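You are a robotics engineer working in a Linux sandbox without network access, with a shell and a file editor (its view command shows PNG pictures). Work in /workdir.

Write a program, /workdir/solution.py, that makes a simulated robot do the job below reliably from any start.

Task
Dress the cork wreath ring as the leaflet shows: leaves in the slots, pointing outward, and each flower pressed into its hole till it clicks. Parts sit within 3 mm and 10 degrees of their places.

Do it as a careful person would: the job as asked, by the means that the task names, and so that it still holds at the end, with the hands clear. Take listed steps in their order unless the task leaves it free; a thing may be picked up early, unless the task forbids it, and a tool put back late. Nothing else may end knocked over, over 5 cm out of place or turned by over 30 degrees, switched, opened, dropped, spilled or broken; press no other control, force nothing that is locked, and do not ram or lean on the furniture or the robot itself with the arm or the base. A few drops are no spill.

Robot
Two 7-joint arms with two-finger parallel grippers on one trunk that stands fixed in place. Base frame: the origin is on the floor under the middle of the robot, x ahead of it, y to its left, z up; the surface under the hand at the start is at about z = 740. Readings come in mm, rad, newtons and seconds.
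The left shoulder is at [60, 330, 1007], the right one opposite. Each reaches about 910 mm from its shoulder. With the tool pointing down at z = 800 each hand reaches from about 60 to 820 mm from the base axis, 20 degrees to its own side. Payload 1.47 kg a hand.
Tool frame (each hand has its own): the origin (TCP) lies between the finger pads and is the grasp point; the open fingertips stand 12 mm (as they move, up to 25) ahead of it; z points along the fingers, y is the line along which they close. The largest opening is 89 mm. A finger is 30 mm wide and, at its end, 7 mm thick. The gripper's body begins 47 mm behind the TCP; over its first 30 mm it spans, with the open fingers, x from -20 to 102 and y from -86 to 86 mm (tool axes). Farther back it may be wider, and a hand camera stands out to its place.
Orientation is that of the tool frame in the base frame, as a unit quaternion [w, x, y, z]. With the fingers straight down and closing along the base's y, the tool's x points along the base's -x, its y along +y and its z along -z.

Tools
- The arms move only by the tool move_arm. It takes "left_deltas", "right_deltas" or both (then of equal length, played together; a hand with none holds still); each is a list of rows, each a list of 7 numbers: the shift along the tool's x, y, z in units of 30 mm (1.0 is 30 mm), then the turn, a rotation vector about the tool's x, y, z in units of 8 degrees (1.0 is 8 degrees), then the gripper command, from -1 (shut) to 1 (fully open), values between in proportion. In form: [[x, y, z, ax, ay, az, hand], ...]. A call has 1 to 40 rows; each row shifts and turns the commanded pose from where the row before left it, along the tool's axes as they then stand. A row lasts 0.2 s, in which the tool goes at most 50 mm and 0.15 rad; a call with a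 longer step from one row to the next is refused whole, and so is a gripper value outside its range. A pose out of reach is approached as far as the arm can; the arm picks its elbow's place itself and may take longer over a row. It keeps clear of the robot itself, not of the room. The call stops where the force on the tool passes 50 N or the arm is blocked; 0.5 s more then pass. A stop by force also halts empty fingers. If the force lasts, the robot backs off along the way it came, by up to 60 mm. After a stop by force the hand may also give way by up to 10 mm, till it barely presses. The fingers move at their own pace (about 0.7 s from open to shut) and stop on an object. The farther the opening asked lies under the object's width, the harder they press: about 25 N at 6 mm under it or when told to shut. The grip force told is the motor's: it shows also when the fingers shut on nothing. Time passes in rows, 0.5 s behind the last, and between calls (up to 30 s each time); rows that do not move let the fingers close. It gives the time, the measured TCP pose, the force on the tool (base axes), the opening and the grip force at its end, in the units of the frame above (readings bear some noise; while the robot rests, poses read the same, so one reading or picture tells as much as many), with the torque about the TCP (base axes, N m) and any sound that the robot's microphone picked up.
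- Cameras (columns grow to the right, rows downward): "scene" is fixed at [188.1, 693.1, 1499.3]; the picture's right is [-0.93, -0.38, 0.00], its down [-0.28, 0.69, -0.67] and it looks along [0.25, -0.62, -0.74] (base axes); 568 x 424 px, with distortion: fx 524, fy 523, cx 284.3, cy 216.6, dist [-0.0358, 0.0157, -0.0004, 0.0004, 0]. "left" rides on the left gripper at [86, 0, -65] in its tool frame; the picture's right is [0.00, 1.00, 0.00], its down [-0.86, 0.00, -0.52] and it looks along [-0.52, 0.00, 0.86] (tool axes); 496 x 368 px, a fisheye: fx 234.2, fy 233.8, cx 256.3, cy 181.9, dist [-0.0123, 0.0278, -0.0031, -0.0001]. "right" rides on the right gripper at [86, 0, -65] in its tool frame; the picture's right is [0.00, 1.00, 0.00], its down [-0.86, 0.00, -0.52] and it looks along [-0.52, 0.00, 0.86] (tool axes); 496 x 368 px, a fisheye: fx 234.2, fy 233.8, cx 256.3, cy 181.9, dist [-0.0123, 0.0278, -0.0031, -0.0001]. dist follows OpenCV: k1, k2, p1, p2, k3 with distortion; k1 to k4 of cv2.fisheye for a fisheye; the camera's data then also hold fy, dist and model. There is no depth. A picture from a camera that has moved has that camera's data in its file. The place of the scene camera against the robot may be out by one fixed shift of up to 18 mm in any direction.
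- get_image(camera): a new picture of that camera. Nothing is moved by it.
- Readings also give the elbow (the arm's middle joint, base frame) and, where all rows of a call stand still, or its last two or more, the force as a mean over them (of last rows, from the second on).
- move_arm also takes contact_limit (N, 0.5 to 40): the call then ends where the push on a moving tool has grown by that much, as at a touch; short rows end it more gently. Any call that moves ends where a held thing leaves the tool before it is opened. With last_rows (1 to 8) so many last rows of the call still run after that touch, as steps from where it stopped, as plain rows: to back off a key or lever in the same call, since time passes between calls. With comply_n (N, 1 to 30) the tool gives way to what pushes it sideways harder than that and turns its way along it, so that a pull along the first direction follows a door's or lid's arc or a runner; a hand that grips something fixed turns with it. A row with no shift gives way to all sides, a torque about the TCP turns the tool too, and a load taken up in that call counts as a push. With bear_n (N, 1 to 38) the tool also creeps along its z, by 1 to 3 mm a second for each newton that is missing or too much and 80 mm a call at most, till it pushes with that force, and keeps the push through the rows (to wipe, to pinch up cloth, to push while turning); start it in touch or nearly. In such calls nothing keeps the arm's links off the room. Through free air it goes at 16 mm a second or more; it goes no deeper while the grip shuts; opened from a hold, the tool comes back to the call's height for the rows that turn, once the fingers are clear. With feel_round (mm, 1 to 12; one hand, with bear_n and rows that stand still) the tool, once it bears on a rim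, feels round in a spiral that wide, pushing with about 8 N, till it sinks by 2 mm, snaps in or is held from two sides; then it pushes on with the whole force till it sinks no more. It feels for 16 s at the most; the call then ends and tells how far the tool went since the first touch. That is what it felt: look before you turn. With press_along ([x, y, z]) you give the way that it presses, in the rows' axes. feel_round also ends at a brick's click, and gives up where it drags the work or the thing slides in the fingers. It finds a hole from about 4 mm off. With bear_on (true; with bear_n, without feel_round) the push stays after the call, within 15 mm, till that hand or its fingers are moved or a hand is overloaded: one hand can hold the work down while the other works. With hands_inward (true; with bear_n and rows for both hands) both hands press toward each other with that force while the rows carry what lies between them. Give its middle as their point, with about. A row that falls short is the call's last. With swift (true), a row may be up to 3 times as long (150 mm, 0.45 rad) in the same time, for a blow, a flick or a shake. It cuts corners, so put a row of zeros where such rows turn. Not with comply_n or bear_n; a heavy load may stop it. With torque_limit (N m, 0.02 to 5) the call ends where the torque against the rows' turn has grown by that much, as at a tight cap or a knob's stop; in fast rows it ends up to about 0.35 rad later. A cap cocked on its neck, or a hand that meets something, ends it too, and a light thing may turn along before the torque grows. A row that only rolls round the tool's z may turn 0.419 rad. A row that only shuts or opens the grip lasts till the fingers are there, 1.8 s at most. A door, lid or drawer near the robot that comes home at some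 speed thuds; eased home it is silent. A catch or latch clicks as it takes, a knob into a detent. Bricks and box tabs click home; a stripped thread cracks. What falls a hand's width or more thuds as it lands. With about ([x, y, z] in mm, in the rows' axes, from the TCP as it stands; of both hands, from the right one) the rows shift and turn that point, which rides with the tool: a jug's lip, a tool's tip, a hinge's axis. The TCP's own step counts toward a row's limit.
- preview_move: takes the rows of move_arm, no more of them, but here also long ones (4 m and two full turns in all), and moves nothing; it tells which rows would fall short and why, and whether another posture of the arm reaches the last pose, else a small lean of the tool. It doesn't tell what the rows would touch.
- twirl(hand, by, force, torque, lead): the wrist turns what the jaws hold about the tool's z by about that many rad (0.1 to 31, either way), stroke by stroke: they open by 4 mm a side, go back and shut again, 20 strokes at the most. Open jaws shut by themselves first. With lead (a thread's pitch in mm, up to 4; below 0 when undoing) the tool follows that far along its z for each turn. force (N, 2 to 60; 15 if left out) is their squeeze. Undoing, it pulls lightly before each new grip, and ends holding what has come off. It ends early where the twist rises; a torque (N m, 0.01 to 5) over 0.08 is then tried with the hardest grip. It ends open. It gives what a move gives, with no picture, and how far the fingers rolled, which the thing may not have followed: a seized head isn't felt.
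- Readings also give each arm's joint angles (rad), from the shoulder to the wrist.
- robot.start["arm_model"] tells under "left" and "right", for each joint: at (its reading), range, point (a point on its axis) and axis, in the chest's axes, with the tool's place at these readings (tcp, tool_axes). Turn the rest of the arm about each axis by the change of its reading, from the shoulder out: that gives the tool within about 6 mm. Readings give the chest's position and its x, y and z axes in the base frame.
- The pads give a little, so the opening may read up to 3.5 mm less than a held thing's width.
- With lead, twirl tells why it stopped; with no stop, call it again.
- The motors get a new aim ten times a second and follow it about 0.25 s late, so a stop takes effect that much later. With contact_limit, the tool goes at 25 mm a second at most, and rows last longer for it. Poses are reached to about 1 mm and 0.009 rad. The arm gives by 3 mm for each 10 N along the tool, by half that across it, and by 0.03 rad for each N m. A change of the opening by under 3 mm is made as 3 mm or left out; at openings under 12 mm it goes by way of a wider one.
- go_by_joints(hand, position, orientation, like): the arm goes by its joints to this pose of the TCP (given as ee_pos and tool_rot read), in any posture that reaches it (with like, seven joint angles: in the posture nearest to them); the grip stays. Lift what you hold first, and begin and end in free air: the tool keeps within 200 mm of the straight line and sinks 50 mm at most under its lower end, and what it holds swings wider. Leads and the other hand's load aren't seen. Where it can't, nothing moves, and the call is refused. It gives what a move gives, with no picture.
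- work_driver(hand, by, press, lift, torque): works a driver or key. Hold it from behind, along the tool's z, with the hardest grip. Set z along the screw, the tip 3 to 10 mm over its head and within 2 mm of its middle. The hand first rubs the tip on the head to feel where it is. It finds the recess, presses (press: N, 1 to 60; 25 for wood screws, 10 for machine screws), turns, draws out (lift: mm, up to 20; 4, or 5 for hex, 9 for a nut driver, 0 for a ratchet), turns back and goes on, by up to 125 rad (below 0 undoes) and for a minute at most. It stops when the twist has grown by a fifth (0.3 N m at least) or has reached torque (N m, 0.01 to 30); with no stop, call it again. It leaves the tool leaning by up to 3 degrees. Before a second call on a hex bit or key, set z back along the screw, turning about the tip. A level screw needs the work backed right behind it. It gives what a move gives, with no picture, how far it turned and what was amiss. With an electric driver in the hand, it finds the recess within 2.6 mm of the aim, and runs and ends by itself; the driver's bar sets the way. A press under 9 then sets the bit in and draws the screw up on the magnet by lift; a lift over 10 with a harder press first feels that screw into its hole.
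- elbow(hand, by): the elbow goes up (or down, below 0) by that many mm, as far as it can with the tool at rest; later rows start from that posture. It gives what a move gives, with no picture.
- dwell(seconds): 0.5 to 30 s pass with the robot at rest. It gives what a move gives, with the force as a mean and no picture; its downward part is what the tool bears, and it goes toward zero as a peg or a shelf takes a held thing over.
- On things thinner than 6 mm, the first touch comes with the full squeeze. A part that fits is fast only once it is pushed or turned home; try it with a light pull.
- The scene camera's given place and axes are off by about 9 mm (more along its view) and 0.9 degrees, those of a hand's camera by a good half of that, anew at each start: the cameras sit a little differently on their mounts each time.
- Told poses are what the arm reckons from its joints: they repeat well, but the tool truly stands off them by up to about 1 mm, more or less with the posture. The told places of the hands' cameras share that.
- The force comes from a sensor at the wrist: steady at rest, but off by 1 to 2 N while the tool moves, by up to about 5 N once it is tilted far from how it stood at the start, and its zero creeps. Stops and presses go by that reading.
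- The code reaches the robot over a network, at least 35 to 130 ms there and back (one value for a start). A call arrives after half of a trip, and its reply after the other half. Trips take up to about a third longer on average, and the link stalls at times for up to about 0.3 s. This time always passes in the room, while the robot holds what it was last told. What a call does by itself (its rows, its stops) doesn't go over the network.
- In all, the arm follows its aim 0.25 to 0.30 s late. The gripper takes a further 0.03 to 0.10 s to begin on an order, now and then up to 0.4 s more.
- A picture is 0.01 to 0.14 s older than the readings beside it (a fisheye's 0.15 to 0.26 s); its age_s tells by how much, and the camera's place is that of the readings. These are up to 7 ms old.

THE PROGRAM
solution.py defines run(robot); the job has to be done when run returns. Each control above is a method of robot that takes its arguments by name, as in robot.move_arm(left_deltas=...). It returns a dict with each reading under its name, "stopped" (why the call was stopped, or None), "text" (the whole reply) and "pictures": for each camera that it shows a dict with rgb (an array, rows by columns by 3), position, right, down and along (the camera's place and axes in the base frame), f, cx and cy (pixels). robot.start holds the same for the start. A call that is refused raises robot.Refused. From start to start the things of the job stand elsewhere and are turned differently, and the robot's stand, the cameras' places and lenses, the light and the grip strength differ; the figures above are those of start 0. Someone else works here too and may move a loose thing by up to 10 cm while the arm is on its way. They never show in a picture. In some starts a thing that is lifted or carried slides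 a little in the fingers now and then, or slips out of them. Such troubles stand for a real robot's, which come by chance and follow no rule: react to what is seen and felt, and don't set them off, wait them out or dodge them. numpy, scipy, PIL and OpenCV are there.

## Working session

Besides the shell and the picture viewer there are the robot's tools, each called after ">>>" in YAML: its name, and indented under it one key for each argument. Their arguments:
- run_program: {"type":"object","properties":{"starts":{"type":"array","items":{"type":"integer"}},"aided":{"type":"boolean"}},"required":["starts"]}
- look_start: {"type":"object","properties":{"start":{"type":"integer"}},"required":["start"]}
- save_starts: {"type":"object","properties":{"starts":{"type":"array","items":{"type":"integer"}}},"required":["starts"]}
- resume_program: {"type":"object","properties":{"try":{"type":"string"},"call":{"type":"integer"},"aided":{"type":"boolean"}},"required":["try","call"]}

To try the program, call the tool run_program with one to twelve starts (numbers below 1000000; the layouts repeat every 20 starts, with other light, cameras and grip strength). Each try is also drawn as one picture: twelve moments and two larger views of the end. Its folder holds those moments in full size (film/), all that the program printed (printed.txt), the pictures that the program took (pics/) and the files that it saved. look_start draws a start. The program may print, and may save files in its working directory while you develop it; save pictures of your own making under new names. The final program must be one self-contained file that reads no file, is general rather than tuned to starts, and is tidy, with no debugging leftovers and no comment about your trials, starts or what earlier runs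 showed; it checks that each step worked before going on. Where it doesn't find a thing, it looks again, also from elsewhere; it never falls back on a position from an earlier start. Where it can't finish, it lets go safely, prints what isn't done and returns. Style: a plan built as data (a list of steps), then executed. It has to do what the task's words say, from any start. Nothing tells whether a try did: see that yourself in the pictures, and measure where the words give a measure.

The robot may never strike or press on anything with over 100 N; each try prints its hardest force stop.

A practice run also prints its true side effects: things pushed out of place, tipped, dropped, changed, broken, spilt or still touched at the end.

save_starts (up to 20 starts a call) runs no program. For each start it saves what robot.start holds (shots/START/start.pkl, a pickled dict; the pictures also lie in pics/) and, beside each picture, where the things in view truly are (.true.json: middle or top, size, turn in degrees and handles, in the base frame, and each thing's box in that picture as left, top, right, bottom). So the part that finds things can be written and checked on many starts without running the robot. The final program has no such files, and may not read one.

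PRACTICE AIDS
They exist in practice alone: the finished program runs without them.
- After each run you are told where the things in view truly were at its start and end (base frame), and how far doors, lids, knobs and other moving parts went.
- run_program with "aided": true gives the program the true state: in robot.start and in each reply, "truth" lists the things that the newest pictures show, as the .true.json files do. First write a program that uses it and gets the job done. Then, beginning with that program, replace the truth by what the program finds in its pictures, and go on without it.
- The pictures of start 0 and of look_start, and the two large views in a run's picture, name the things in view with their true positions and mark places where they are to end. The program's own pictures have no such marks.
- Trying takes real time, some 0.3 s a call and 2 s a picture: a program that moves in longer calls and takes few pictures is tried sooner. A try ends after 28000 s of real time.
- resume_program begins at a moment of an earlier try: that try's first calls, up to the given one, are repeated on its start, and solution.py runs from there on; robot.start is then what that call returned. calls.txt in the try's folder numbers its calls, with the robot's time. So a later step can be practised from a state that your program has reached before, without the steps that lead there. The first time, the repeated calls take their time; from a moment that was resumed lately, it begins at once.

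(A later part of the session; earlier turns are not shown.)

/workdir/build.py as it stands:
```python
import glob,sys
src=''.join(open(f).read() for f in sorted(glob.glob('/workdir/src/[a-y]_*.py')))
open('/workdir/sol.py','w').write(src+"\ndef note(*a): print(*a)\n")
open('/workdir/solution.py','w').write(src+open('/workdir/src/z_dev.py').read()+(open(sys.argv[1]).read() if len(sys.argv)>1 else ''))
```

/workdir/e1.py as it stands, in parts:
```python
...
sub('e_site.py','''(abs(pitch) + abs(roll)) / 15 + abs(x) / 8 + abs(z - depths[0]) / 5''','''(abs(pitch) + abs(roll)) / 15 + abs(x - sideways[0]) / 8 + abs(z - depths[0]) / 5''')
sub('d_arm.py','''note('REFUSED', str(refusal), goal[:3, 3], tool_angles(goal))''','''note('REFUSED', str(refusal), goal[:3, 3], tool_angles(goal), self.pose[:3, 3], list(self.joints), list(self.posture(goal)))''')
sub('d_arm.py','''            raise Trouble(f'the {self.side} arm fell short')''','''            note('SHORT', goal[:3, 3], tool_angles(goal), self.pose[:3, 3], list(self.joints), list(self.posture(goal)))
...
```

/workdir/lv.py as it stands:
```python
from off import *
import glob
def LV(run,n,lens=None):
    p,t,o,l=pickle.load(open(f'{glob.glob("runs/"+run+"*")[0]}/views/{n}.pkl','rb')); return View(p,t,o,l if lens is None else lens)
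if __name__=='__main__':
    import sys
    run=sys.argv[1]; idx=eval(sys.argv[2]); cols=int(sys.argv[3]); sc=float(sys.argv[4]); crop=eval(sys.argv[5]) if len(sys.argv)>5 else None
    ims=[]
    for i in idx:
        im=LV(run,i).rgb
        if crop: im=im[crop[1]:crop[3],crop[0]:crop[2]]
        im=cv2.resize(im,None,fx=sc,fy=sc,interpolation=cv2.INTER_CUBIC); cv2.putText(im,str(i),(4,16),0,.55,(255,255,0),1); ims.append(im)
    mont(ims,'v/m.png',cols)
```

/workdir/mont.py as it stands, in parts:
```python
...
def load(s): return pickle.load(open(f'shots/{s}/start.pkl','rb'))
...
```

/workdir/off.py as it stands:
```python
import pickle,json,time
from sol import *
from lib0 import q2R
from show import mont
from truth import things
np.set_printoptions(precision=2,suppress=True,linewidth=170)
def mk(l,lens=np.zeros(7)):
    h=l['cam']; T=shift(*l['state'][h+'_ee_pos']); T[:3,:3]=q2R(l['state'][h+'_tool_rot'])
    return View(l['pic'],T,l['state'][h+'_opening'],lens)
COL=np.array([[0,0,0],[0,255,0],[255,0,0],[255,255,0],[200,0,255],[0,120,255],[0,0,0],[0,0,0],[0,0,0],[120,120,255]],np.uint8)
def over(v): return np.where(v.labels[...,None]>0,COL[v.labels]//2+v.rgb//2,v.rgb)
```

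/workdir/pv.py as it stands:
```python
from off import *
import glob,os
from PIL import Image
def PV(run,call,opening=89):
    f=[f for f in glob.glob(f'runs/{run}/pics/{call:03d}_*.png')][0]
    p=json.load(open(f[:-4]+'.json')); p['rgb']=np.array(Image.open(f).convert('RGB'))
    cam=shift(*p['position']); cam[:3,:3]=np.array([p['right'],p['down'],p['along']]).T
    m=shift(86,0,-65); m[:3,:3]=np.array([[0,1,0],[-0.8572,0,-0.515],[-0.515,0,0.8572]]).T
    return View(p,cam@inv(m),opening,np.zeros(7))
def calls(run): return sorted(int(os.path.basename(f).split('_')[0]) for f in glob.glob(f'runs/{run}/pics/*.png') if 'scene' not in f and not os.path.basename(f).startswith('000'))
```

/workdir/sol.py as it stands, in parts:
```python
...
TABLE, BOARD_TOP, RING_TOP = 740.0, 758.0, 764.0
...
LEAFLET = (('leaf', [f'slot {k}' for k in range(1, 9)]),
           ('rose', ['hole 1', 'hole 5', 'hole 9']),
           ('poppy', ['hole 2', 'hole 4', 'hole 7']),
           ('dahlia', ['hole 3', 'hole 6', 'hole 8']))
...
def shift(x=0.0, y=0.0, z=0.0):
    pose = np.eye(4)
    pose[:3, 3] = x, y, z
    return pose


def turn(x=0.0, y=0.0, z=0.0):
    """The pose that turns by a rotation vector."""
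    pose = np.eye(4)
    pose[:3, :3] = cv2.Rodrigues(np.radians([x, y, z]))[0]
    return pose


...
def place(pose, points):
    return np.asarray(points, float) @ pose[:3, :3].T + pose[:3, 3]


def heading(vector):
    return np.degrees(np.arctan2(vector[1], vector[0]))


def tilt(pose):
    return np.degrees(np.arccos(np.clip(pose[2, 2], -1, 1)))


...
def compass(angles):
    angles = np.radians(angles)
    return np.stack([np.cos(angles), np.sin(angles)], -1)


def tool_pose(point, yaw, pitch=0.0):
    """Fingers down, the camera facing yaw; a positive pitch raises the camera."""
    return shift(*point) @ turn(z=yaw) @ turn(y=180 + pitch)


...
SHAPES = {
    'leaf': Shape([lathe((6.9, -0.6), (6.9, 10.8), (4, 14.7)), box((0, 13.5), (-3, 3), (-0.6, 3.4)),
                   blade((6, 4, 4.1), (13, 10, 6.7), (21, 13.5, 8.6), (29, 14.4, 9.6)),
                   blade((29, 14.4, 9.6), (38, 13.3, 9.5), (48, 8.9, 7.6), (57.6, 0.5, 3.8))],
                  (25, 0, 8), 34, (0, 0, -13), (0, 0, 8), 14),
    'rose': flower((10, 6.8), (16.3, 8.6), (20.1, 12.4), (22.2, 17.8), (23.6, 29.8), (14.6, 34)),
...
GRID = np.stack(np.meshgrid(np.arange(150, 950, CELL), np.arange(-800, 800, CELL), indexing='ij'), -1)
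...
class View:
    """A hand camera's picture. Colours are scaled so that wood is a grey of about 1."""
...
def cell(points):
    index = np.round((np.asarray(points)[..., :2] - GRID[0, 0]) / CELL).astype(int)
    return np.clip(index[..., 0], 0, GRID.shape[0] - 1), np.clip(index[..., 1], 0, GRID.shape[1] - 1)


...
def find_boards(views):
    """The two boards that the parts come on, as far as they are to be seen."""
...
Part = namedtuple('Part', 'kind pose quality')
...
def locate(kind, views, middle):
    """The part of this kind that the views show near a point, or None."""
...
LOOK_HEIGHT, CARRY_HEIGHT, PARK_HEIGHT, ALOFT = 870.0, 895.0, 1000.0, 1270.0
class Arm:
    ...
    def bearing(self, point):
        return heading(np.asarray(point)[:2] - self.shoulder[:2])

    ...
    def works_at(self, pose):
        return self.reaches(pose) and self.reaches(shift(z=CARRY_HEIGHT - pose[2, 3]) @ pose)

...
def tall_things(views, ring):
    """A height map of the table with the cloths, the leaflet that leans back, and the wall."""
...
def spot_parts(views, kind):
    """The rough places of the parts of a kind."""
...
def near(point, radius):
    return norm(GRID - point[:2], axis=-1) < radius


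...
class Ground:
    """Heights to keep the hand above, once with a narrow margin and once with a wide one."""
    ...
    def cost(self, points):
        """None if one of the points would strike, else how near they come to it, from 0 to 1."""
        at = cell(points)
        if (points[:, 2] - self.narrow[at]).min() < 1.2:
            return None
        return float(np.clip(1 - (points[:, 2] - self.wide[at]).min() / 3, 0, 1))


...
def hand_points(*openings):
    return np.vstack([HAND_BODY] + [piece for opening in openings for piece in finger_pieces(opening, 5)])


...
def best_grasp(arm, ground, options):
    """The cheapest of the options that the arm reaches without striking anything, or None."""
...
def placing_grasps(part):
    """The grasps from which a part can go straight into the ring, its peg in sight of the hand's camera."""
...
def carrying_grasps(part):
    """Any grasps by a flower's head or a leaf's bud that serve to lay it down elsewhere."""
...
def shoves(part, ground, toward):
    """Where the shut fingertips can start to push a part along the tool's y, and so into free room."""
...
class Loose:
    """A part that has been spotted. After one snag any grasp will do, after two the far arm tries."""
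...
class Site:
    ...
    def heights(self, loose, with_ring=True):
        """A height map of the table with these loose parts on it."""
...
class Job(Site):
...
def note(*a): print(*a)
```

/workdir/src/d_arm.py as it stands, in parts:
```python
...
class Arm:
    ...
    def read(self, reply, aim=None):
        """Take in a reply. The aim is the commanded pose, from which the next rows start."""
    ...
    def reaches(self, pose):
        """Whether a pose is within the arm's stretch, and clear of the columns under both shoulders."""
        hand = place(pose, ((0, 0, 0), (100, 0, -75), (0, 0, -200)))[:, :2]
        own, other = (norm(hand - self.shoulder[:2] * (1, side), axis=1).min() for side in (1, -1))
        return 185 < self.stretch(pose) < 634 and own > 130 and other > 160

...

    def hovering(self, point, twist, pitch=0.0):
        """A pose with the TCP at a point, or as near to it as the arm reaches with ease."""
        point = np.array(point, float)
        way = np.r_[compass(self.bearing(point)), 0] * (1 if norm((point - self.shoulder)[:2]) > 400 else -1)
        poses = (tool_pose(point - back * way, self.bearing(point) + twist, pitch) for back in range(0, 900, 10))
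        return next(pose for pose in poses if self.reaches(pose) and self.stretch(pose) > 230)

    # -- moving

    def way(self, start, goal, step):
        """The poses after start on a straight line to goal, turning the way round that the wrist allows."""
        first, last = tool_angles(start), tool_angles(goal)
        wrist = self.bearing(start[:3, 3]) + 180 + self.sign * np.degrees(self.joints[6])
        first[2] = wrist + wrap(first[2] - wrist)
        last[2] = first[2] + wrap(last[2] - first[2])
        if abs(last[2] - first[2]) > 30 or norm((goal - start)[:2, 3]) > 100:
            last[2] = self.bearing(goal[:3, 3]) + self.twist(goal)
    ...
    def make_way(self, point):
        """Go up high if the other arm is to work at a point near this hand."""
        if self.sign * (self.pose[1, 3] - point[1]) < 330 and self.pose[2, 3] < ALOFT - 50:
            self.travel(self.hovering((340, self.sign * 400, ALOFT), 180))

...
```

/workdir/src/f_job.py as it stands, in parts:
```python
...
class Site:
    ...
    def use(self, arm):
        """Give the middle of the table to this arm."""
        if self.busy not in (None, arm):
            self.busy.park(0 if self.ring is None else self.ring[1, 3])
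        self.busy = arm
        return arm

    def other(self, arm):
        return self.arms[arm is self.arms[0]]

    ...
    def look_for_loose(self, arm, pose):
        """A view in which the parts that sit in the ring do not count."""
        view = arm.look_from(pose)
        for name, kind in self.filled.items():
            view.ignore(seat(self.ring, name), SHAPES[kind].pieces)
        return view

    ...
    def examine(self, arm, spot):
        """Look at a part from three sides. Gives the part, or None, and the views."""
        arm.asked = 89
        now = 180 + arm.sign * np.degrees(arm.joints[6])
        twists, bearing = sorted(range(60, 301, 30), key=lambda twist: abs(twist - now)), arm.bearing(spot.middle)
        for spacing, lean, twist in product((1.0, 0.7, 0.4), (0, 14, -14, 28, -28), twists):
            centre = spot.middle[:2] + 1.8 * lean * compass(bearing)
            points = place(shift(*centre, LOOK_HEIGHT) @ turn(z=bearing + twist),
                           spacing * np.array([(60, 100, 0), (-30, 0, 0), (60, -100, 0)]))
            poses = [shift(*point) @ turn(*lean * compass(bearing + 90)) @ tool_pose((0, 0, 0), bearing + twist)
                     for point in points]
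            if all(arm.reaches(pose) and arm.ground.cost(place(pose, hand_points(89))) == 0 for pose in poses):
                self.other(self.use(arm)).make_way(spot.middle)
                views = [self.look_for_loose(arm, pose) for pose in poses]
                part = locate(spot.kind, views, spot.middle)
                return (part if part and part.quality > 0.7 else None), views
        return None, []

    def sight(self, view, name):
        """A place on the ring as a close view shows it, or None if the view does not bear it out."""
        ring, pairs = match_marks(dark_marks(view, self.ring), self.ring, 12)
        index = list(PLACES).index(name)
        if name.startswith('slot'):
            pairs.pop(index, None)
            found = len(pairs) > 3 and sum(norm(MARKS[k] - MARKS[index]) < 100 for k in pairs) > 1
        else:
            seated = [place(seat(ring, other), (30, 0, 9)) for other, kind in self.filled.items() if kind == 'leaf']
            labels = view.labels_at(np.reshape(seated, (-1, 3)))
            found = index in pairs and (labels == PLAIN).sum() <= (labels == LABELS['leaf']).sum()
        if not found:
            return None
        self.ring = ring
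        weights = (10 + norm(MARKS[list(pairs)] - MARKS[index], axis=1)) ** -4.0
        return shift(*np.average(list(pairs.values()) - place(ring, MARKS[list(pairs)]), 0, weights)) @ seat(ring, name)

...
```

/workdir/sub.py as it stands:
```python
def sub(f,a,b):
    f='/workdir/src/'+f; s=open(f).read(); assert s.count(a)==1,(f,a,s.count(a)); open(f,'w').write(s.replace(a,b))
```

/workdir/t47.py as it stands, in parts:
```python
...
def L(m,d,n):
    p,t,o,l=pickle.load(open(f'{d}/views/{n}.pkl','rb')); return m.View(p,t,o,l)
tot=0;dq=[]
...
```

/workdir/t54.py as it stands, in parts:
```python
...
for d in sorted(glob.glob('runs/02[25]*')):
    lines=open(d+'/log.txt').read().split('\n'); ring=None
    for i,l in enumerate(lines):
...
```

View /workdir/v/m.png

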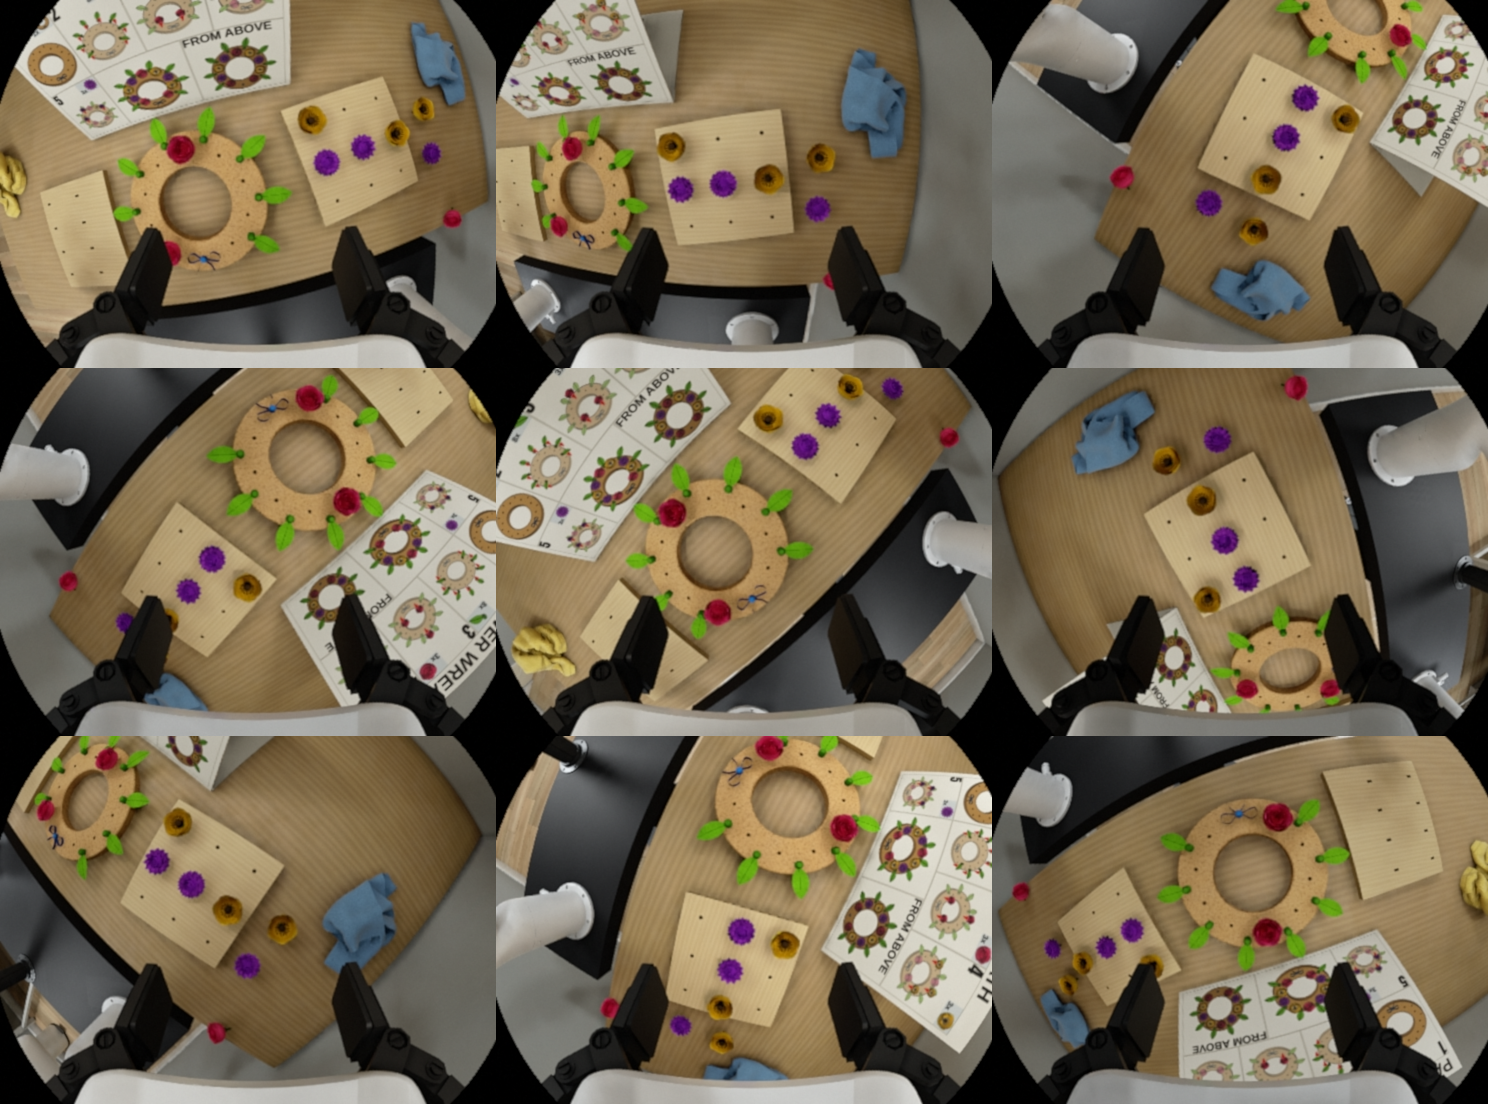

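```bash
cd /workdir; cat > t57.py <<'E'
from pv import *
import collections
run='030_start1001'
cs=calls(run)
st=pickle.load(open(f'shots/1/start.pkl','rb'))
class R: start=st
J=Job(R)
first=[PV(run,c) for c in cs[12:20]]
vs=[PV(run,c) for c in (668,671,674,677,683,686,689,692)]
J.ring=shift(411,33,764)@turn(z=174); J.boards=find_boards(vs); J.tall=tall_things(first+vs,J.ring)
J.loose=[Loose(kind, middle) for kind in ('poppy','dahlia') for middle in spot_parts(vs, kind)]
for a in J.arms: a.ground=Ground(J.tall)
print('wall from y',GRID[0,(J.tall[30]>1300),1].max())
im=np.clip((J.heights(J.loose)-740)*3,0,255).astype(np.uint8)[::-1,::-1]; cv2.imwrite('v/m.png',cv2.resize(im,None,fx=1.5,fy=1.5))
arm=J.arms[1]; mid=np.array([227.5,-495,774.]); bearing=arm.bearing(mid)
c=collections.Counter()
for spacing, lean, twist in product((1.0, 0.7, 0.4), (0, 14, -14, 28, -28), range(60,301,30)):
    centre = mid[:2] + 1.8 * lean * compass(bearing)
    points = place(shift(*centre, LOOK_HEIGHT) @ turn(z=bearing + twist), spacing * np.array([(60, 100, 0), (-30, 0, 0), (60, -100, 0)]))
    poses = [shift(*point) @ turn(*lean * compass(bearing + 90)) @ tool_pose((0, 0, 0), bearing + twist) for point in points]
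    c[(lean,all(map(arm.reaches,poses)),all(arm.ground.cost(place(pose, hand_points(89))) == 0 for pose in poses))]+=1
print(c)
g=Ground(J.heights(J.loose))
for hd in range(0,360,30):
  for t,z in ((54,756),(88,762),(0,775-10)):
    pose=shift(225,-509,z+7*(t==54))@turn(z=hd)@turn(y=t)@inv(shift(0,0,21)); pose[2,3]=740+{54:10,88:22,0:14}[t]
    part=Part('rose',pose,1); out=[]
    if t==0 and hd: continue
    for nm,gen in (('place',placing_grasps(part)),('carry',carrying_grasps(part))):
        c=collections.Counter()
        for o in gen: c[(int(arm.works_at(o.tool)),int(g.cost(place(o.tool,hand_points(o.opening,o.width))) is not None))]+=1
        out.append(f'{nm} {dict(c)}')
    print(hd,t,*out)
E
python3 t57.py
```

```text
board [400.  327.5] -1.5 0.5549271106719971
board [ 430. -280.] 7.5 0.6090123653411865
wall from y -645.0
Counter({(28, True, False): 27, (-28, False, True): 26, (14, True, False): 25, (-14, False, True): 22, (0, False, True): 17, (0, False, False): 10, (-14, False, False): 5, (14, False, False): 2, (-28, False, False): 1})
0 54 place {(1, 1): 48} carry {(0, 1): 924, (1, 1): 648, (1, 0): 452, (0, 0): 28}
0 88 place {} carry {(0, 1): 678, (1, 1): 342, (1, 0): 318, (0, 0): 30}
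0 0 place {(0, 1): 534, (1, 0): 354, (1, 1): 246, (0, 0): 18} carry {(0, 1): 2028, (1, 1): 824, (1, 0): 994, (0, 0): 42}
30 54 place {(1, 1): 48} carry {(0, 1): 970, (1, 1): 640, (0, 0): 44, (1, 0): 398}
30 88 place {} carry {(0, 1): 650, (1, 1): 370, (0, 0): 42, (1, 0): 306}
60 54 place {(0, 1): 48} carry {(0, 1): 1138, (1, 0): 400, (1, 1): 478, (0, 0): 36}
60 88 place {} carry {(0, 1): 682, (1, 0): 364, (1, 1): 290, (0, 0): 32}
90 54 place {(0, 1): 48} carry {(0, 1): 1230, (1, 0): 446, (1, 1): 342, (0, 0): 34}
90 88 place {} carry {(0, 1): 702, (1, 0): 390, (1, 1): 262, (0, 0): 14}
120 54 place {(0, 1): 48} carry {(0, 1): 1268, (1, 0): 402, (1, 1): 348, (0, 0): 34}
120 88 place {} carry {(0, 1): 742, (1, 0): 372, (1, 1): 230, (0, 0): 24}
150 54 place {(0, 1): 48} carry {(0, 1): 1282, (1, 1): 328, (1, 0): 422, (0, 0): 20}
150 88 place {} carry {(0, 1): 746, (1, 1): 274, (1, 0): 332, (0, 0): 16}
180 54 place {(0, 1): 48} carry {(0, 1): 1208, (1, 1): 364, (1, 0): 436, (0, 0): 44}
180 88 place {} carry {(0, 1): 678, (1, 1): 342, (1, 0): 318, (0, 0): 30}
210 54 place {(0, 0): 40, (1, 0): 8} carry {(0, 1): 1080, (1, 1): 382, (0, 0): 60, (1, 0): 530}
210 88 place {} carry {(0, 1): 652, (1, 1): 352, (0, 0): 46, (1, 0): 318}
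240 54 place {(1, 0): 48} carry {(0, 1): 954, (1, 0): 674, (1, 1): 364, (0, 0): 60}
240 88 place {} carry {(0, 1): 662, (1, 0): 392, (1, 1): 268, (0, 0): 46}
270 54 place {(1, 0): 48} carry {(0, 1): 900, (1, 1): 332, (1, 0): 786, (0, 0): 34}
270 88 place {} carry {(0, 1): 686, (1, 1): 230, (1, 0): 430, (0, 0): 22}
300 54 place {(1, 0): 48} carry {(0, 1): 926, (1, 0): 712, (1, 1): 392, (0, 0): 22}
300 88 place {} carry {(0, 1): 726, (1, 0): 414, (1, 1): 204, (0, 0): 24}
330 54 place {(1, 0): 48} carry {(0, 1): 938, (1, 1): 524, (1, 0): 568, (0, 0): 22}
330 88 place {} carry {(0, 1): 734, (1, 1): 270, (1, 0): 340, (0, 0): 24}
```

View /workdir/v/m.png

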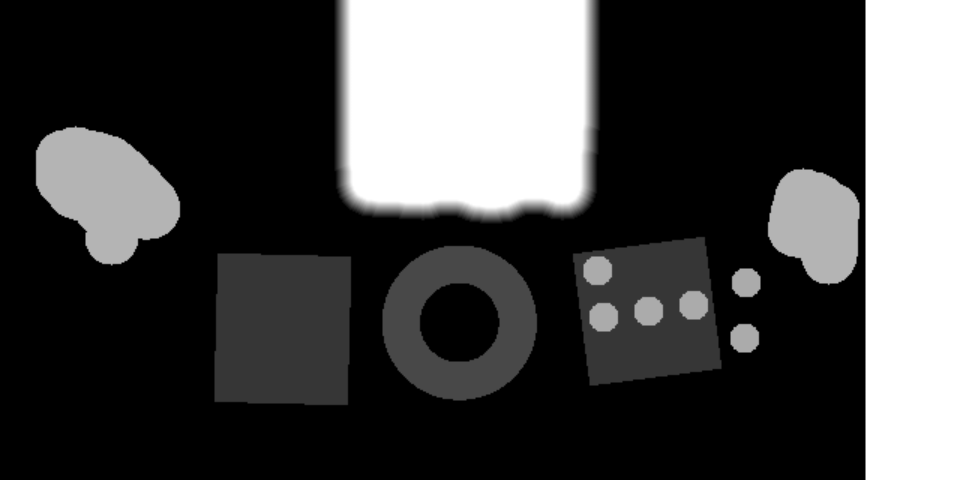

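```bash
cd /workdir; cat > e.py <<'E'
from sub import sub
s=open('src/f_job.py').read()
a=s.index("        now = 180 + arm.sign * np.degrees(arm.joints[6])")
b=s.index("    def sight(self")
s=s[:a]+'''        poses = arm.viewpoints(spot.middle)
        if not poses:
            return None, []
        self.other(self.use(arm)).make_way(spot.middle)
        views = [self.look_for_loose(arm, pose) for pose in poses]
        part = locate(spot.kind, views, spot.middle)
        return (part if part and part.quality > 0.7 else None), views

'''+s[b:]
open('src/f_job.py','w').write(s)
sub('d_arm.py','''    # -- moving
''','''    def viewpoints(self, point):
        """Three free poses from which the camera sees a point from different sides, or None."""
        now, bearing = 180 + self.sign * np.degrees(self.joints[6]), self.bearing(point)
        twists = sorted(range(60, 301, 30), key=lambda twist: abs(twist - now))
        triangle = np.array([(60, 100, 0), (-30, 0, 0), (60, -100, 0)])
        for way, spacing, lean, twist in chain(product([bearing], (1.0, 0.7), (0, 14, -14, 28, -28), twists),
                                               product((bearing, 0, -50 * self.sign), (0.7, 0.4),
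                                                       (0, 14, -14, 28, -28), twists)):
            centre = shift(*point[:2] + 1.8 * lean * compass(way), LOOK_HEIGHT) @ turn(z=bearing + twist)
            leaning = turn(*lean * compass(way + 90)) @ tool_pose((0, 0, 0), bearing + twist)
            poses = [shift(*at) @ leaning for at in place(centre, spacing * triangle)]
            if all(self.reaches(pose) and self.ground.cost(place(pose, hand_points(89))) == 0 for pose in poses):
                self.found = way - bearing, spacing, lean
                return poses
        return None

    # -- moving
''')
E
python3 e.py; python3 build.py; cat > t58.py <<'E'
from pv import *
import collections
run='030_start1001'
cs=calls(run)
st=pickle.load(open(f'shots/1/start.pkl','rb'))
class R: start=st
J=Job(R)
first=[PV(run,c) for c in cs[12:20]]
J.ring=shift(411,33,764)@turn(z=174); J.tall=tall_things(first,J.ring)
for a in J.arms: a.ground=Ground(J.tall)
print('wall',GRID[0,(J.tall[30]>1300),1].max())
for arm,ys in ((J.arms[1],range(-620,-100,30)),(J.arms[0],range(140,660,30))):
  print('    '+' '.join(f'{y:7d}' for y in ys))
  for x in list(range(190,340,30))+[420,560,700,760]:
    row=[]
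    for y in ys:
        p=arm.viewpoints(np.array([x,y,770.]))
        row.append(f"{'b' if arm.found[0]==0 else 'x'}{arm.found[1]:.1f}{arm.found[2]:+3d}" if p else '   --  ')
    print(x,' '.join(row))
E
python3 t58.py
```

```text
wall -645.0
       -620    -590    -560    -530    -500    -470    -440    -410    -380    -350    -320    -290    -260    -230    -200    -170    -140    -110
190    --   x0.4+28 x0.7+28 x0.4+28 x0.7+14 b0.7+14 b1.0+14 b1.0+28 b1.0+28 b1.0+28 b1.0+28 b1.0+28 b1.0+28 b1.0+28 b1.0+14 b1.0+14 b1.0+14 b1.0+14
220    --   x0.4+28 x0.7+28 b0.4 +0 x0.7+14 b0.7+14 b1.0+14 b1.0+14 b1.0+14 b1.0+28 b1.0+28 b1.0+28 b1.0+14 b1.0+14 b1.0+14 b1.0+14 b1.0+14 b1.0 +0
250    --   x0.4+28 x0.7+28 b0.4 +0 b0.7 +0 b1.0+14 b1.0+14 b1.0+14 b1.0+14 b1.0+14 b1.0+14 b1.0+14 b1.0+14 b1.0+14 b1.0+14 b1.0+14 b1.0 +0 b1.0 +0
280    --   x0.4+28 x0.7+28 b0.4 +0 b1.0 +0 b1.0 +0 b1.0+14 b1.0+14 b1.0+14 b1.0+14 b1.0+14 b1.0+14 b1.0+14 b1.0+14 b1.0+14 b1.0 +0 b1.0 +0 b1.0 +0
310    --   x0.7+28 x0.7+28 b0.4 +0 b1.0 +0 b1.0 +0 b1.0 +0 b1.0 +0 b1.0+14 b1.0+14 b1.0+14 b1.0+14 b1.0 +0 b1.0 +0 b1.0 +0 b1.0 +0 b1.0 +0 b1.0 +0
420    --   b0.4-28 b0.4-14 b1.0-14 b1.0 +0 b1.0 +0 b1.0 +0 b1.0 +0 b1.0 +0 b1.0 +0 b1.0 +0 b1.0 +0 b1.0 +0 b1.0 +0 b1.0 +0 b1.0 +0 b1.0 +0 b1.0 +0
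560 x0.4+28 b0.4-28 b0.7-28 b1.0-14 b1.0 +0 b1.0 +0 b1.0 +0 b1.0 +0 b1.0 +0 b1.0 +0 b1.0 +0 b1.0 +0 b1.0 +0 b1.0 +0 b1.0 +0 b1.0-14 b1.0-14 b1.0-14
700    --      --   b0.4-14 b1.0-14 b1.0 +0 b1.0 +0 b1.0 +0 b1.0 +0 b1.0 +0 b1.0 +0 b1.0 +0 b1.0 +0 b1.0-14 b1.0-28 x0.7-28    --      --      --  
760    --      --   b0.4-28 b1.0-28 b1.0-14 b1.0-14 b1.0-14 b1.0-14 b1.0-14 b1.0-14 b1.0-14 b1.0-14 b1.0-28 b0.4-14 x0.7-28    --      --      --  
        140     170     200     230     260     290     320     350     380     410     440     470     500     530     560     590     620     650
190 b1.0+14 b1.0+14 b1.0+14 b1.0+28 b1.0+28 b1.0+28 b1.0+28 b1.0+28 b1.0+28 b1.0+28 b1.0+14 b1.0+14 b1.0+14 b1.0+14 b1.0 +0 b1.0 +0 b1.0 +0 b1.0 +0
220 b1.0+14 b1.0+14 b1.0+14 b1.0+14 b1.0+14 b1.0+28 b1.0+28 b1.0+28 b1.0+14 b1.0+14 b1.0+14 b1.0+14 b1.0+14 b1.0+14 b1.0 +0 b1.0 +0 b1.0 +0 b1.0 +0
250 b1.0 +0 b1.0+14 b1.0+14 b1.0+14 b1.0+14 b1.0+14 b1.0+14 b1.0+14 b1.0+14 b1.0+14 b1.0+14 b1.0+14 b1.0+14 b1.0 +0 b1.0 +0 b1.0 +0 b1.0 +0 b1.0 +0
280 b1.0 +0 b1.0 +0 b1.0+14 b1.0+14 b1.0+14 b1.0+14 b1.0+14 b1.0+14 b1.0+14 b1.0+14 b1.0+14 b1.0 +0 b1.0 +0 b1.0 +0 b1.0 +0 b1.0 +0 b1.0 +0 b1.0 +0
310 b1.0 +0 b1.0 +0 b1.0 +0 b1.0 +0 b1.0 +0 b1.0+14 b1.0+14 b1.0+14 b1.0+14 b1.0 +0 b1.0 +0 b1.0 +0 b1.0 +0 b1.0 +0 b1.0 +0 b1.0 +0 b1.0 +0 b1.0 +0
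420 b1.0 +0 b1.0 +0 b1.0 +0 b1.0 +0 b1.0 +0 b1.0 +0 b1.0 +0 b1.0 +0 b1.0 +0 b1.0 +0 b1.0 +0 b1.0 +0 b1.0 +0 b1.0 +0 b1.0 +0 b1.0 +0 b1.0 +0 b1.0 +0
560 b1.0-14 b1.0-14 b1.0-14 b1.0 +0 b1.0 +0 b1.0 +0 b1.0 +0 b1.0 +0 b1.0 +0 b1.0 +0 b1.0 +0 b1.0 +0 b1.0 +0 b1.0 +0 b1.0 +0 b1.0 +0 b1.0 +0 b1.0 +0
700    --      --      --   x0.7-28 b1.0-28 b1.0-28 b1.0 +0 b1.0 +0 b1.0 +0 b1.0 +0 b1.0 +0 b1.0 +0 b1.0 +0 b1.0 +0 b1.0-14 b1.0-14 b1.0-14 b1.0-14
760    --      --      --   x0.4-28 x0.7-28 b0.7-14 b1.0-14 b1.0-14 b1.0-14 b1.0-14 b1.0-14 b1.0-14 b1.0-14 b1.0-14 b1.0-14 b1.0-14 b1.0-14 b1.0-28
```

```bash
cd /workdir; cat > e.py <<'E'
from sub import sub
sub('d_arm.py','''        for way, spacing, lean, twist in chain(product([bearing], (1.0, 0.7), (0, 14, -14, 28, -28), twists),
                                               product((bearing, 0, -50 * self.sign), (0.7, 0.4),
                                                       (0, 14, -14, 28, -28), twists)):
''','''        ways, leans = (bearing, 0, -50 * self.sign), (0, 14, -14, 28, -28)
        for spacing, way, lean, twist in product((1.0, 0.7, 0.4), ways, leans, twists):
''')
sub('d_arm.py','''                self.found = way - bearing, spacing, lean
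''','''                note('viewpoints', way - bearing, spacing, lean, twist)
''')
E
python3 e.py; python3 build.py; cat > t59.py <<'E'
from lv import *
import sol,sys,collections,re,io
sol.note=lambda *a:None
rng=np.random.default_rng(int(sys.argv[1]))
runs={}
for d in sorted(glob.glob('runs/02[5679]_start*')): runs[int(d.split('start')[1])%20]=d
tot=collections.Counter()
for lay in range(int(sys.argv[1])%2,20,2):
    d=runs[lay]; run=d[5:]
    def V(n):
        p,t,o,l=pickle.load(open(f'{d}/views/{n}.pkl','rb')); return View(p,t,o,l)
    st=pickle.load(open(f'shots/{lay}/start.pkl','rb'))
    class R: start=st
    J=Job(R); vs=[V(n) for n in range(12,20)]
    l=[l for l in open(d+'/log.txt') if 'calib right' in l][0]; m=re.search(r'\[(\S+) (\S+)\] (\S+)$',l.strip())
    J.ring=shift(float(m[1]),float(m[2]),764)@turn(z=float(m[3])); J.boards=find_boards(vs); J.tall=tall_things(vs,J.ring)
    allloose=[Loose(kind, middle) for kind in SHAPES for middle in spot_parts(vs, kind)]
    allloose=[s for s in allloose if J.tall[cell(s.middle)]==TABLE]
    for a in J.arms: a.ground=Ground(J.tall)
    edge=max(215,min(b.pose[0,3] for b in J.boards)-215)
    for trial in range(int(sys.argv[2])):
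        s=allloose[rng.integers(len(allloose))]
        order=list(SHAPES); J.loose=[o for o in allloose if o is not s and (order.index(o.kind)>order.index(s.kind) or o.kind==s.kind and rng.random()<.5)]
        J.filled={n:k for k,ns in LEAFLET for n in ns if order.index(k)<order.index(s.kind)}
        H=J.heights(J.loose)
        for _ in range(100):
            p=s.middle[:2]+rng.uniform(50,100)*compass(rng.uniform(0,360))
            if p[0]>edge and H[near(p,30)].max()==H[near(p,30)].min()<=758: break
        else: continue
        base=H[cell(p)]
        if s.kind=='leaf': t,z=[(turn(y=18),13.5),(turn(y=8)@turn(x=180),16),(turn(x=90),7+0)][rng.choice(3,p=[.5,.3,.2])]
        else: t,z=[(turn(y=54),10),(turn(y=88),22),(turn(),14)][rng.choice(3,p=[.6,.2,.2])]
        pose=turn(z=rng.uniform(0,360))@t
        pose=shift(*(p-place(pose,SHAPES[s.kind].middle)[:2]),base+z)@pose
        part=Part(s.kind,pose,1); g=Ground(H); res=[]
        for far in (0,1):
            arm=J.arms[int(p[1]<J.ring[1,3])^far]
            if not arm.viewpoints(np.r_[p,765]): res.append('noview'); continue
            for nm,f in (('place',placing_grasps),('carry',carrying_grasps),('pass',passing_grasps)):
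                if (nm!='pass' or s.kind=='leaf') and best_grasp(arm,g,f(part)): res.append(nm); break
            else:
                res.append('SHOVE' if best_grasp(arm,g,shoves(part,g,J.ring[:2,3])) else 'nograsp'); continue
            break
        tot[tuple(res)]+=1
        if res[-1] not in ('place','carry','pass'): print(lay,s.kind,p.round(),round(tilt(pose)),round(heading(pose[:,0 if s.kind=='leaf' else 2])),res,'wall',GRID[0,(J.tall[30]>1300),1].max() if (J.tall[30]>1300).any() else None,flush=True)
print(tot)
E
(timeout 560 python3 t59.py 0 40 > o0.txt 2>&1 &); timeout 560 python3 t59.py 1 40 > o1.txt 2>&1; sleep 15; cat o0.txt o1.txt
```

```text
0 leaf [220. 364.] 90 -84 ['nograsp', 'noview'] wall -700.0
0 leaf [519. 456.] 172 142 ['SHOVE', 'noview'] wall -700.0
0 leaf [385. 317.] 90 -102 ['SHOVE', 'SHOVE'] wall -700.0
2 leaf [529. 380.] 90 78 ['SHOVE', 'nograsp'] wall -552.5
2 leaf [672. 456.] 90 49 ['SHOVE', 'noview'] wall -552.5
2 leaf [602. 619.] 18 -123 ['nograsp', 'noview'] wall -552.5
2 leaf [464. 446.] 90 -128 ['SHOVE', 'noview'] wall -552.5
4 leaf [245. 394.] 172 -169 ['nograsp', 'noview'] wall -600.0
6 leaf [382. 273.] 90 -104 ['SHOVE', 'SHOVE'] wall -700.0
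6 leaf [369. 132.] 90 131 ['SHOVE', 'SHOVE'] wall -700.0
6 leaf [723. 289.] 90 -75 ['SHOVE', 'noview'] wall -700.0
6 leaf [400. 397.] 90 -151 ['SHOVE', 'nograsp'] wall -700.0
6 leaf [417. 517.] 90 175 ['SHOVE', 'noview'] wall -700.0
6 leaf [520. 304.] 90 137 ['SHOVE', 'nograsp'] wall -700.0
6 leaf [401. 285.] 90 -25 ['SHOVE', 'SHOVE'] wall -700.0
6 leaf [386. 288.] 90 36 ['SHOVE', 'SHOVE'] wall -700.0
8 leaf [490. 439.] 90 -163 ['SHOVE', 'noview'] wall -602.5
8 leaf [440. 578.] 90 50 ['SHOVE', 'noview'] wall -602.5
8 leaf [224. 347.] 172 -144 ['nograsp', 'noview'] wall -602.5
10 leaf [311. 438.] 90 54 ['SHOVE', 'nograsp'] wall -650.0
10 leaf [530. 266.] 90 172 ['SHOVE', 'nograsp'] wall -650.0
10 leaf [480. 326.] 90 107 ['SHOVE', 'nograsp'] wall -650.0
10 leaf [553. 200.] 90 104 ['SHOVE', 'nograsp'] wall -650.0
10 leaf [505. 349.] 90 -59 ['SHOVE', 'nograsp'] wall -650.0
12 leaf [777. 351.] 172 -84 ['SHOVE', 'noview'] wall -705.0
12 leaf [735. 338.] 90 -9 ['SHOVE', 'noview'] wall -705.0
12 leaf [392. 243.] 90 -131 ['SHOVE', 'SHOVE'] wall -705.0
12 leaf [728. 214.] 90 -125 ['SHOVE', 'noview'] wall -705.0
12 leaf [672. 439.] 90 65 ['SHOVE', 'noview'] wall -705.0
14 leaf [503. 403.] 90 122 ['SHOVE', 'noview'] wall -550.0
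14 leaf [263. 373.] 90 130 ['nograsp', 'nograsp'] wall -550.0
14 leaf [374. 414.] 90 -172 ['SHOVE', 'nograsp'] wall -550.0
14 leaf [394. 447.] 90 40 ['SHOVE', 'nograsp'] wall -550.0
14 leaf [444. 425.] 90 50 ['SHOVE', 'nograsp'] wall -550.0
14 leaf [623. 490.] 90 174 ['SHOVE', 'noview'] wall -550.0
16 leaf [459. 268.] 90 -89 ['SHOVE', 'SHOVE'] wall -700.0
16 leaf [659. 361.] 90 -146 ['SHOVE', 'noview'] wall -700.0
16 leaf [488. 352.] 90 0 ['SHOVE', 'nograsp'] wall -700.0
18 leaf [426. 555.] 90 -66 ['SHOVE', 'noview'] wall -600.0
18 leaf [670. 295.] 90 -163 ['SHOVE', 'noview'] wall -600.0
18 leaf [563. 539.] 90 75 ['SHOVE', 'noview'] wall -600.0
Counter({('place',): 234, ('carry',): 74, ('pass',): 49, ('SHOVE', 'noview'): 17, ('SHOVE', 'nograsp'): 12, ('SHOVE', 'SHOVE'): 7, ('nograsp', 'noview'): 4, ('nograsp', 'place'): 2, ('nograsp', 'nograsp'): 1})
1 leaf [224. 324.] 172 9 ['nograsp', 'noview'] wall -650.0
1 leaf [225. 337.] 90 -112 ['nograsp', 'noview'] wall -650.0
1 leaf [353. 341.] 90 145 ['SHOVE', 'nograsp'] wall -650.0
1 leaf [558. 389.] 90 22 ['SHOVE', 'noview'] wall -650.0
1 leaf [517. 502.] 18 -130 ['nograsp', 'noview'] wall -650.0
1 leaf [226. 369.] 18 -80 ['nograsp', 'noview'] wall -650.0
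1 leaf [554. 249.] 90 -7 ['SHOVE', 'nograsp'] wall -650.0
1 leaf [245. 325.] 18 -9 ['nograsp', 'noview'] wall -650.0
1 leaf [223. 432.] 90 -40 ['nograsp', 'noview'] wall -650.0
3 leaf [665. 297.] 90 15 ['SHOVE', 'noview'] wall -702.5
3 leaf [635. 274.] 90 -28 ['SHOVE', 'nograsp'] wall -702.5
3 leaf [384. 274.] 90 171 ['SHOVE', 'SHOVE'] wall -702.5
3 leaf [444. 303.] 90 -24 ['SHOVE', 'nograsp'] wall -702.5
3 leaf [443. 320.] 90 103 ['SHOVE', 'nograsp'] wall -702.5
3 leaf [521. 144.] 90 98 ['SHOVE', 'SHOVE'] wall -702.5
3 leaf [282. 397.] 18 65 ['nograsp', 'nograsp'] wall -702.5
5 leaf [397. 337.] 90 -63 ['SHOVE', 'nograsp'] wall -647.5
5 leaf [420. 411.] 90 -108 ['SHOVE', 'nograsp'] wall -647.5
5 leaf [498. 357.] 90 157 ['SHOVE', 'nograsp'] wall -647.5
5 leaf [276. 358.] 90 -27 ['nograsp', 'nograsp'] wall -647.5
5 leaf [510. 199.] 90 -47 ['SHOVE', 'SHOVE'] wall -647.5
7 leaf [567. 538.] 90 72 ['SHOVE', 'noview'] wall -600.0
7 leaf [650. 404.] 90 -119 ['SHOVE', 'noview'] wall -600.0
7 leaf [589. 601.] 90 44 ['SHOVE', 'noview'] wall -600.0
7 leaf [530. 468.] 90 -132 ['SHOVE', 'noview'] wall -600.0
9 leaf [414. 355.] 90 150 ['SHOVE', 'nograsp'] wall -600.0
9 leaf [444. 417.] 90 -161 ['SHOVE', 'nograsp'] wall -600.0
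11 leaf [233. 446.] 90 -37 ['nograsp', 'noview'] wall -555.0
11 leaf [371. 488.] 90 -54 ['SHOVE', 'noview'] wall -555.0
11 leaf [557. 416.] 90 -73 ['SHOVE', 'noview'] wall -555.0
11 leaf [343. 461.] 90 90 ['SHOVE', 'nograsp'] wall -555.0
11 leaf [238. 509.] 90 153 ['SHOVE', 'noview'] wall -555.0
11 leaf [331. 582.] 90 57 ['SHOVE', 'noview'] wall -555.0
11 leaf [585. 514.] 90 35 ['SHOVE', 'noview'] wall -555.0
13 leaf [672. 285.] 90 55 ['SHOVE', 'noview'] wall -702.5
13 leaf [373. 406.] 90 -11 ['SHOVE', 'nograsp'] wall -702.5
13 leaf [528. 298.] 90 -146 ['SHOVE', 'nograsp'] wall -702.5
13 leaf [495. 304.] 90 33 ['SHOVE', 'nograsp'] wall -702.5
13 leaf [688. 251.] 90 30 ['SHOVE', 'noview'] wall -702.5
13 leaf [508. 272.] 90 -170 ['SHOVE', 'nograsp'] wall -702.5
13 leaf [497. 265.] 90 -154 ['SHOVE', 'nograsp'] wall -702.5
13 leaf [473. 175.] 90 145 ['SHOVE', 'SHOVE'] wall -702.5
15 leaf [418. 386.] 172 5 ['nograsp', 'nograsp'] wall -757.5
15 leaf [302.  79.] 90 22 ['SHOVE', 'SHOVE'] wall -757.5
15 leaf [319.  79.] 90 -38 ['SHOVE', 'SHOVE'] wall -757.5
17 leaf [705. 411.] 172 -26 ['nograsp', 'noview'] wall -602.5
17 leaf [565. 573.] 90 -134 ['SHOVE', 'noview'] wall -602.5
17 leaf [432. 511.] 90 110 ['SHOVE', 'noview'] wall -602.5
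19 leaf [535. 340.] 90 38 ['SHOVE', 'nograsp'] wall -655.0
19 leaf [280. 452.] 90 -4 ['SHOVE', 'noview'] wall -655.0
19 leaf [540. 296.] 90 -28 ['SHOVE', 'nograsp'] wall -655.0
19 leaf [521. 349.] 90 -121 ['SHOVE', 'nograsp'] wall -655.0
19 leaf [266. 396.] 90 38 ['nograsp', 'noview'] wall -655.0
19 leaf [707. 474.] 18 -40 ['nograsp', 'noview'] wall -655.0
19 leaf [277. 189.] 90 160 ['SHOVE', 'SHOVE'] wall -655.0
19 leaf [539. 339.] 90 -133 ['SHOVE', 'nograsp'] wall -655.0
Counter({('place',): 216, ('carry',): 86, ('pass',): 40, ('SHOVE', 'nograsp'): 20, ('SHOVE', 'noview'): 16, ('nograsp', 'noview'): 10, ('SHOVE', 'SHOVE'): 7, ('nograsp', 'nograsp'): 3, ('nograsp', 'pass'): 2})
```

```bash
cd /workdir; sed -i 's/(turn(x=90),7+0)/(turn(y=-14)@turn(x=rng.choice((90,-90))),6.7)/' t59.py; (timeout 560 python3 t59.py 0 40 > o0.txt 2>&1 &); timeout 560 python3 t59.py 1 40 > o1.txt 2>&1; sleep 20; cat o0.txt o1.txt | cut -c1-200
```

```text
0 leaf [248. 420.] 172 -26 ['nograsp', 'noview'] wall -700.0
2 leaf [756. 554.] 18 -84 ['nograsp', 'noview'] wall -552.5
10 leaf [450. 357.] 90 169 ['SHOVE', 'nograsp'] wall -650.0
12 leaf [763. 336.] 90 -52 ['SHOVE', 'noview'] wall -705.0
14 leaf [274. 380.] 172 159 ['nograsp', 'nograsp'] wall -550.0
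16 leaf [402. 421.] 90 -31 ['SHOVE', 'nograsp'] wall -700.0
18 leaf [706. 285.] 90 -9 ['SHOVE', 'noview'] wall -600.0
Counter({('place',): 238, ('pass',): 85, ('carry',): 69, ('nograsp', 'noview'): 2, ('SHOVE', 'nograsp'): 2, ('SHOVE', 'noview'): 2, ('nograsp', 'pass'): 1, ('nograsp', 'nograsp'): 1})
1 leaf [232. 388.] 18 176 ['nograsp', 'noview'] wall -650.0
3 leaf [282. 397.] 18 65 ['nograsp', 'nograsp'] wall -702.5
5 leaf [261. 379.] 172 -43 ['nograsp', 'noview'] wall -647.5
9 leaf [594. 531.] 172 -80 ['SHOVE', 'noview'] wall -600.0
9 poppy [ 542. -458.] 54 21 ['SHOVE', 'noview'] wall -600.0
13 leaf [503. 118.] 90 131 ['SHOVE', 'SHOVE'] wall -702.5
19 leaf [259. 456.] 90 -166 ['nograsp', 'noview'] wall -655.0
19 leaf [271. 423.] 90 -124 ['nograsp', 'noview'] wall -655.0
Counter({('place',): 219, ('pass',): 91, ('carry',): 81, ('nograsp', 'noview'): 4, ('SHOVE', 'noview'): 2, ('nograsp', 'nograsp'): 1, ('nograsp', 'pass'): 1, ('SHOVE', 'SHOVE'): 1})
```

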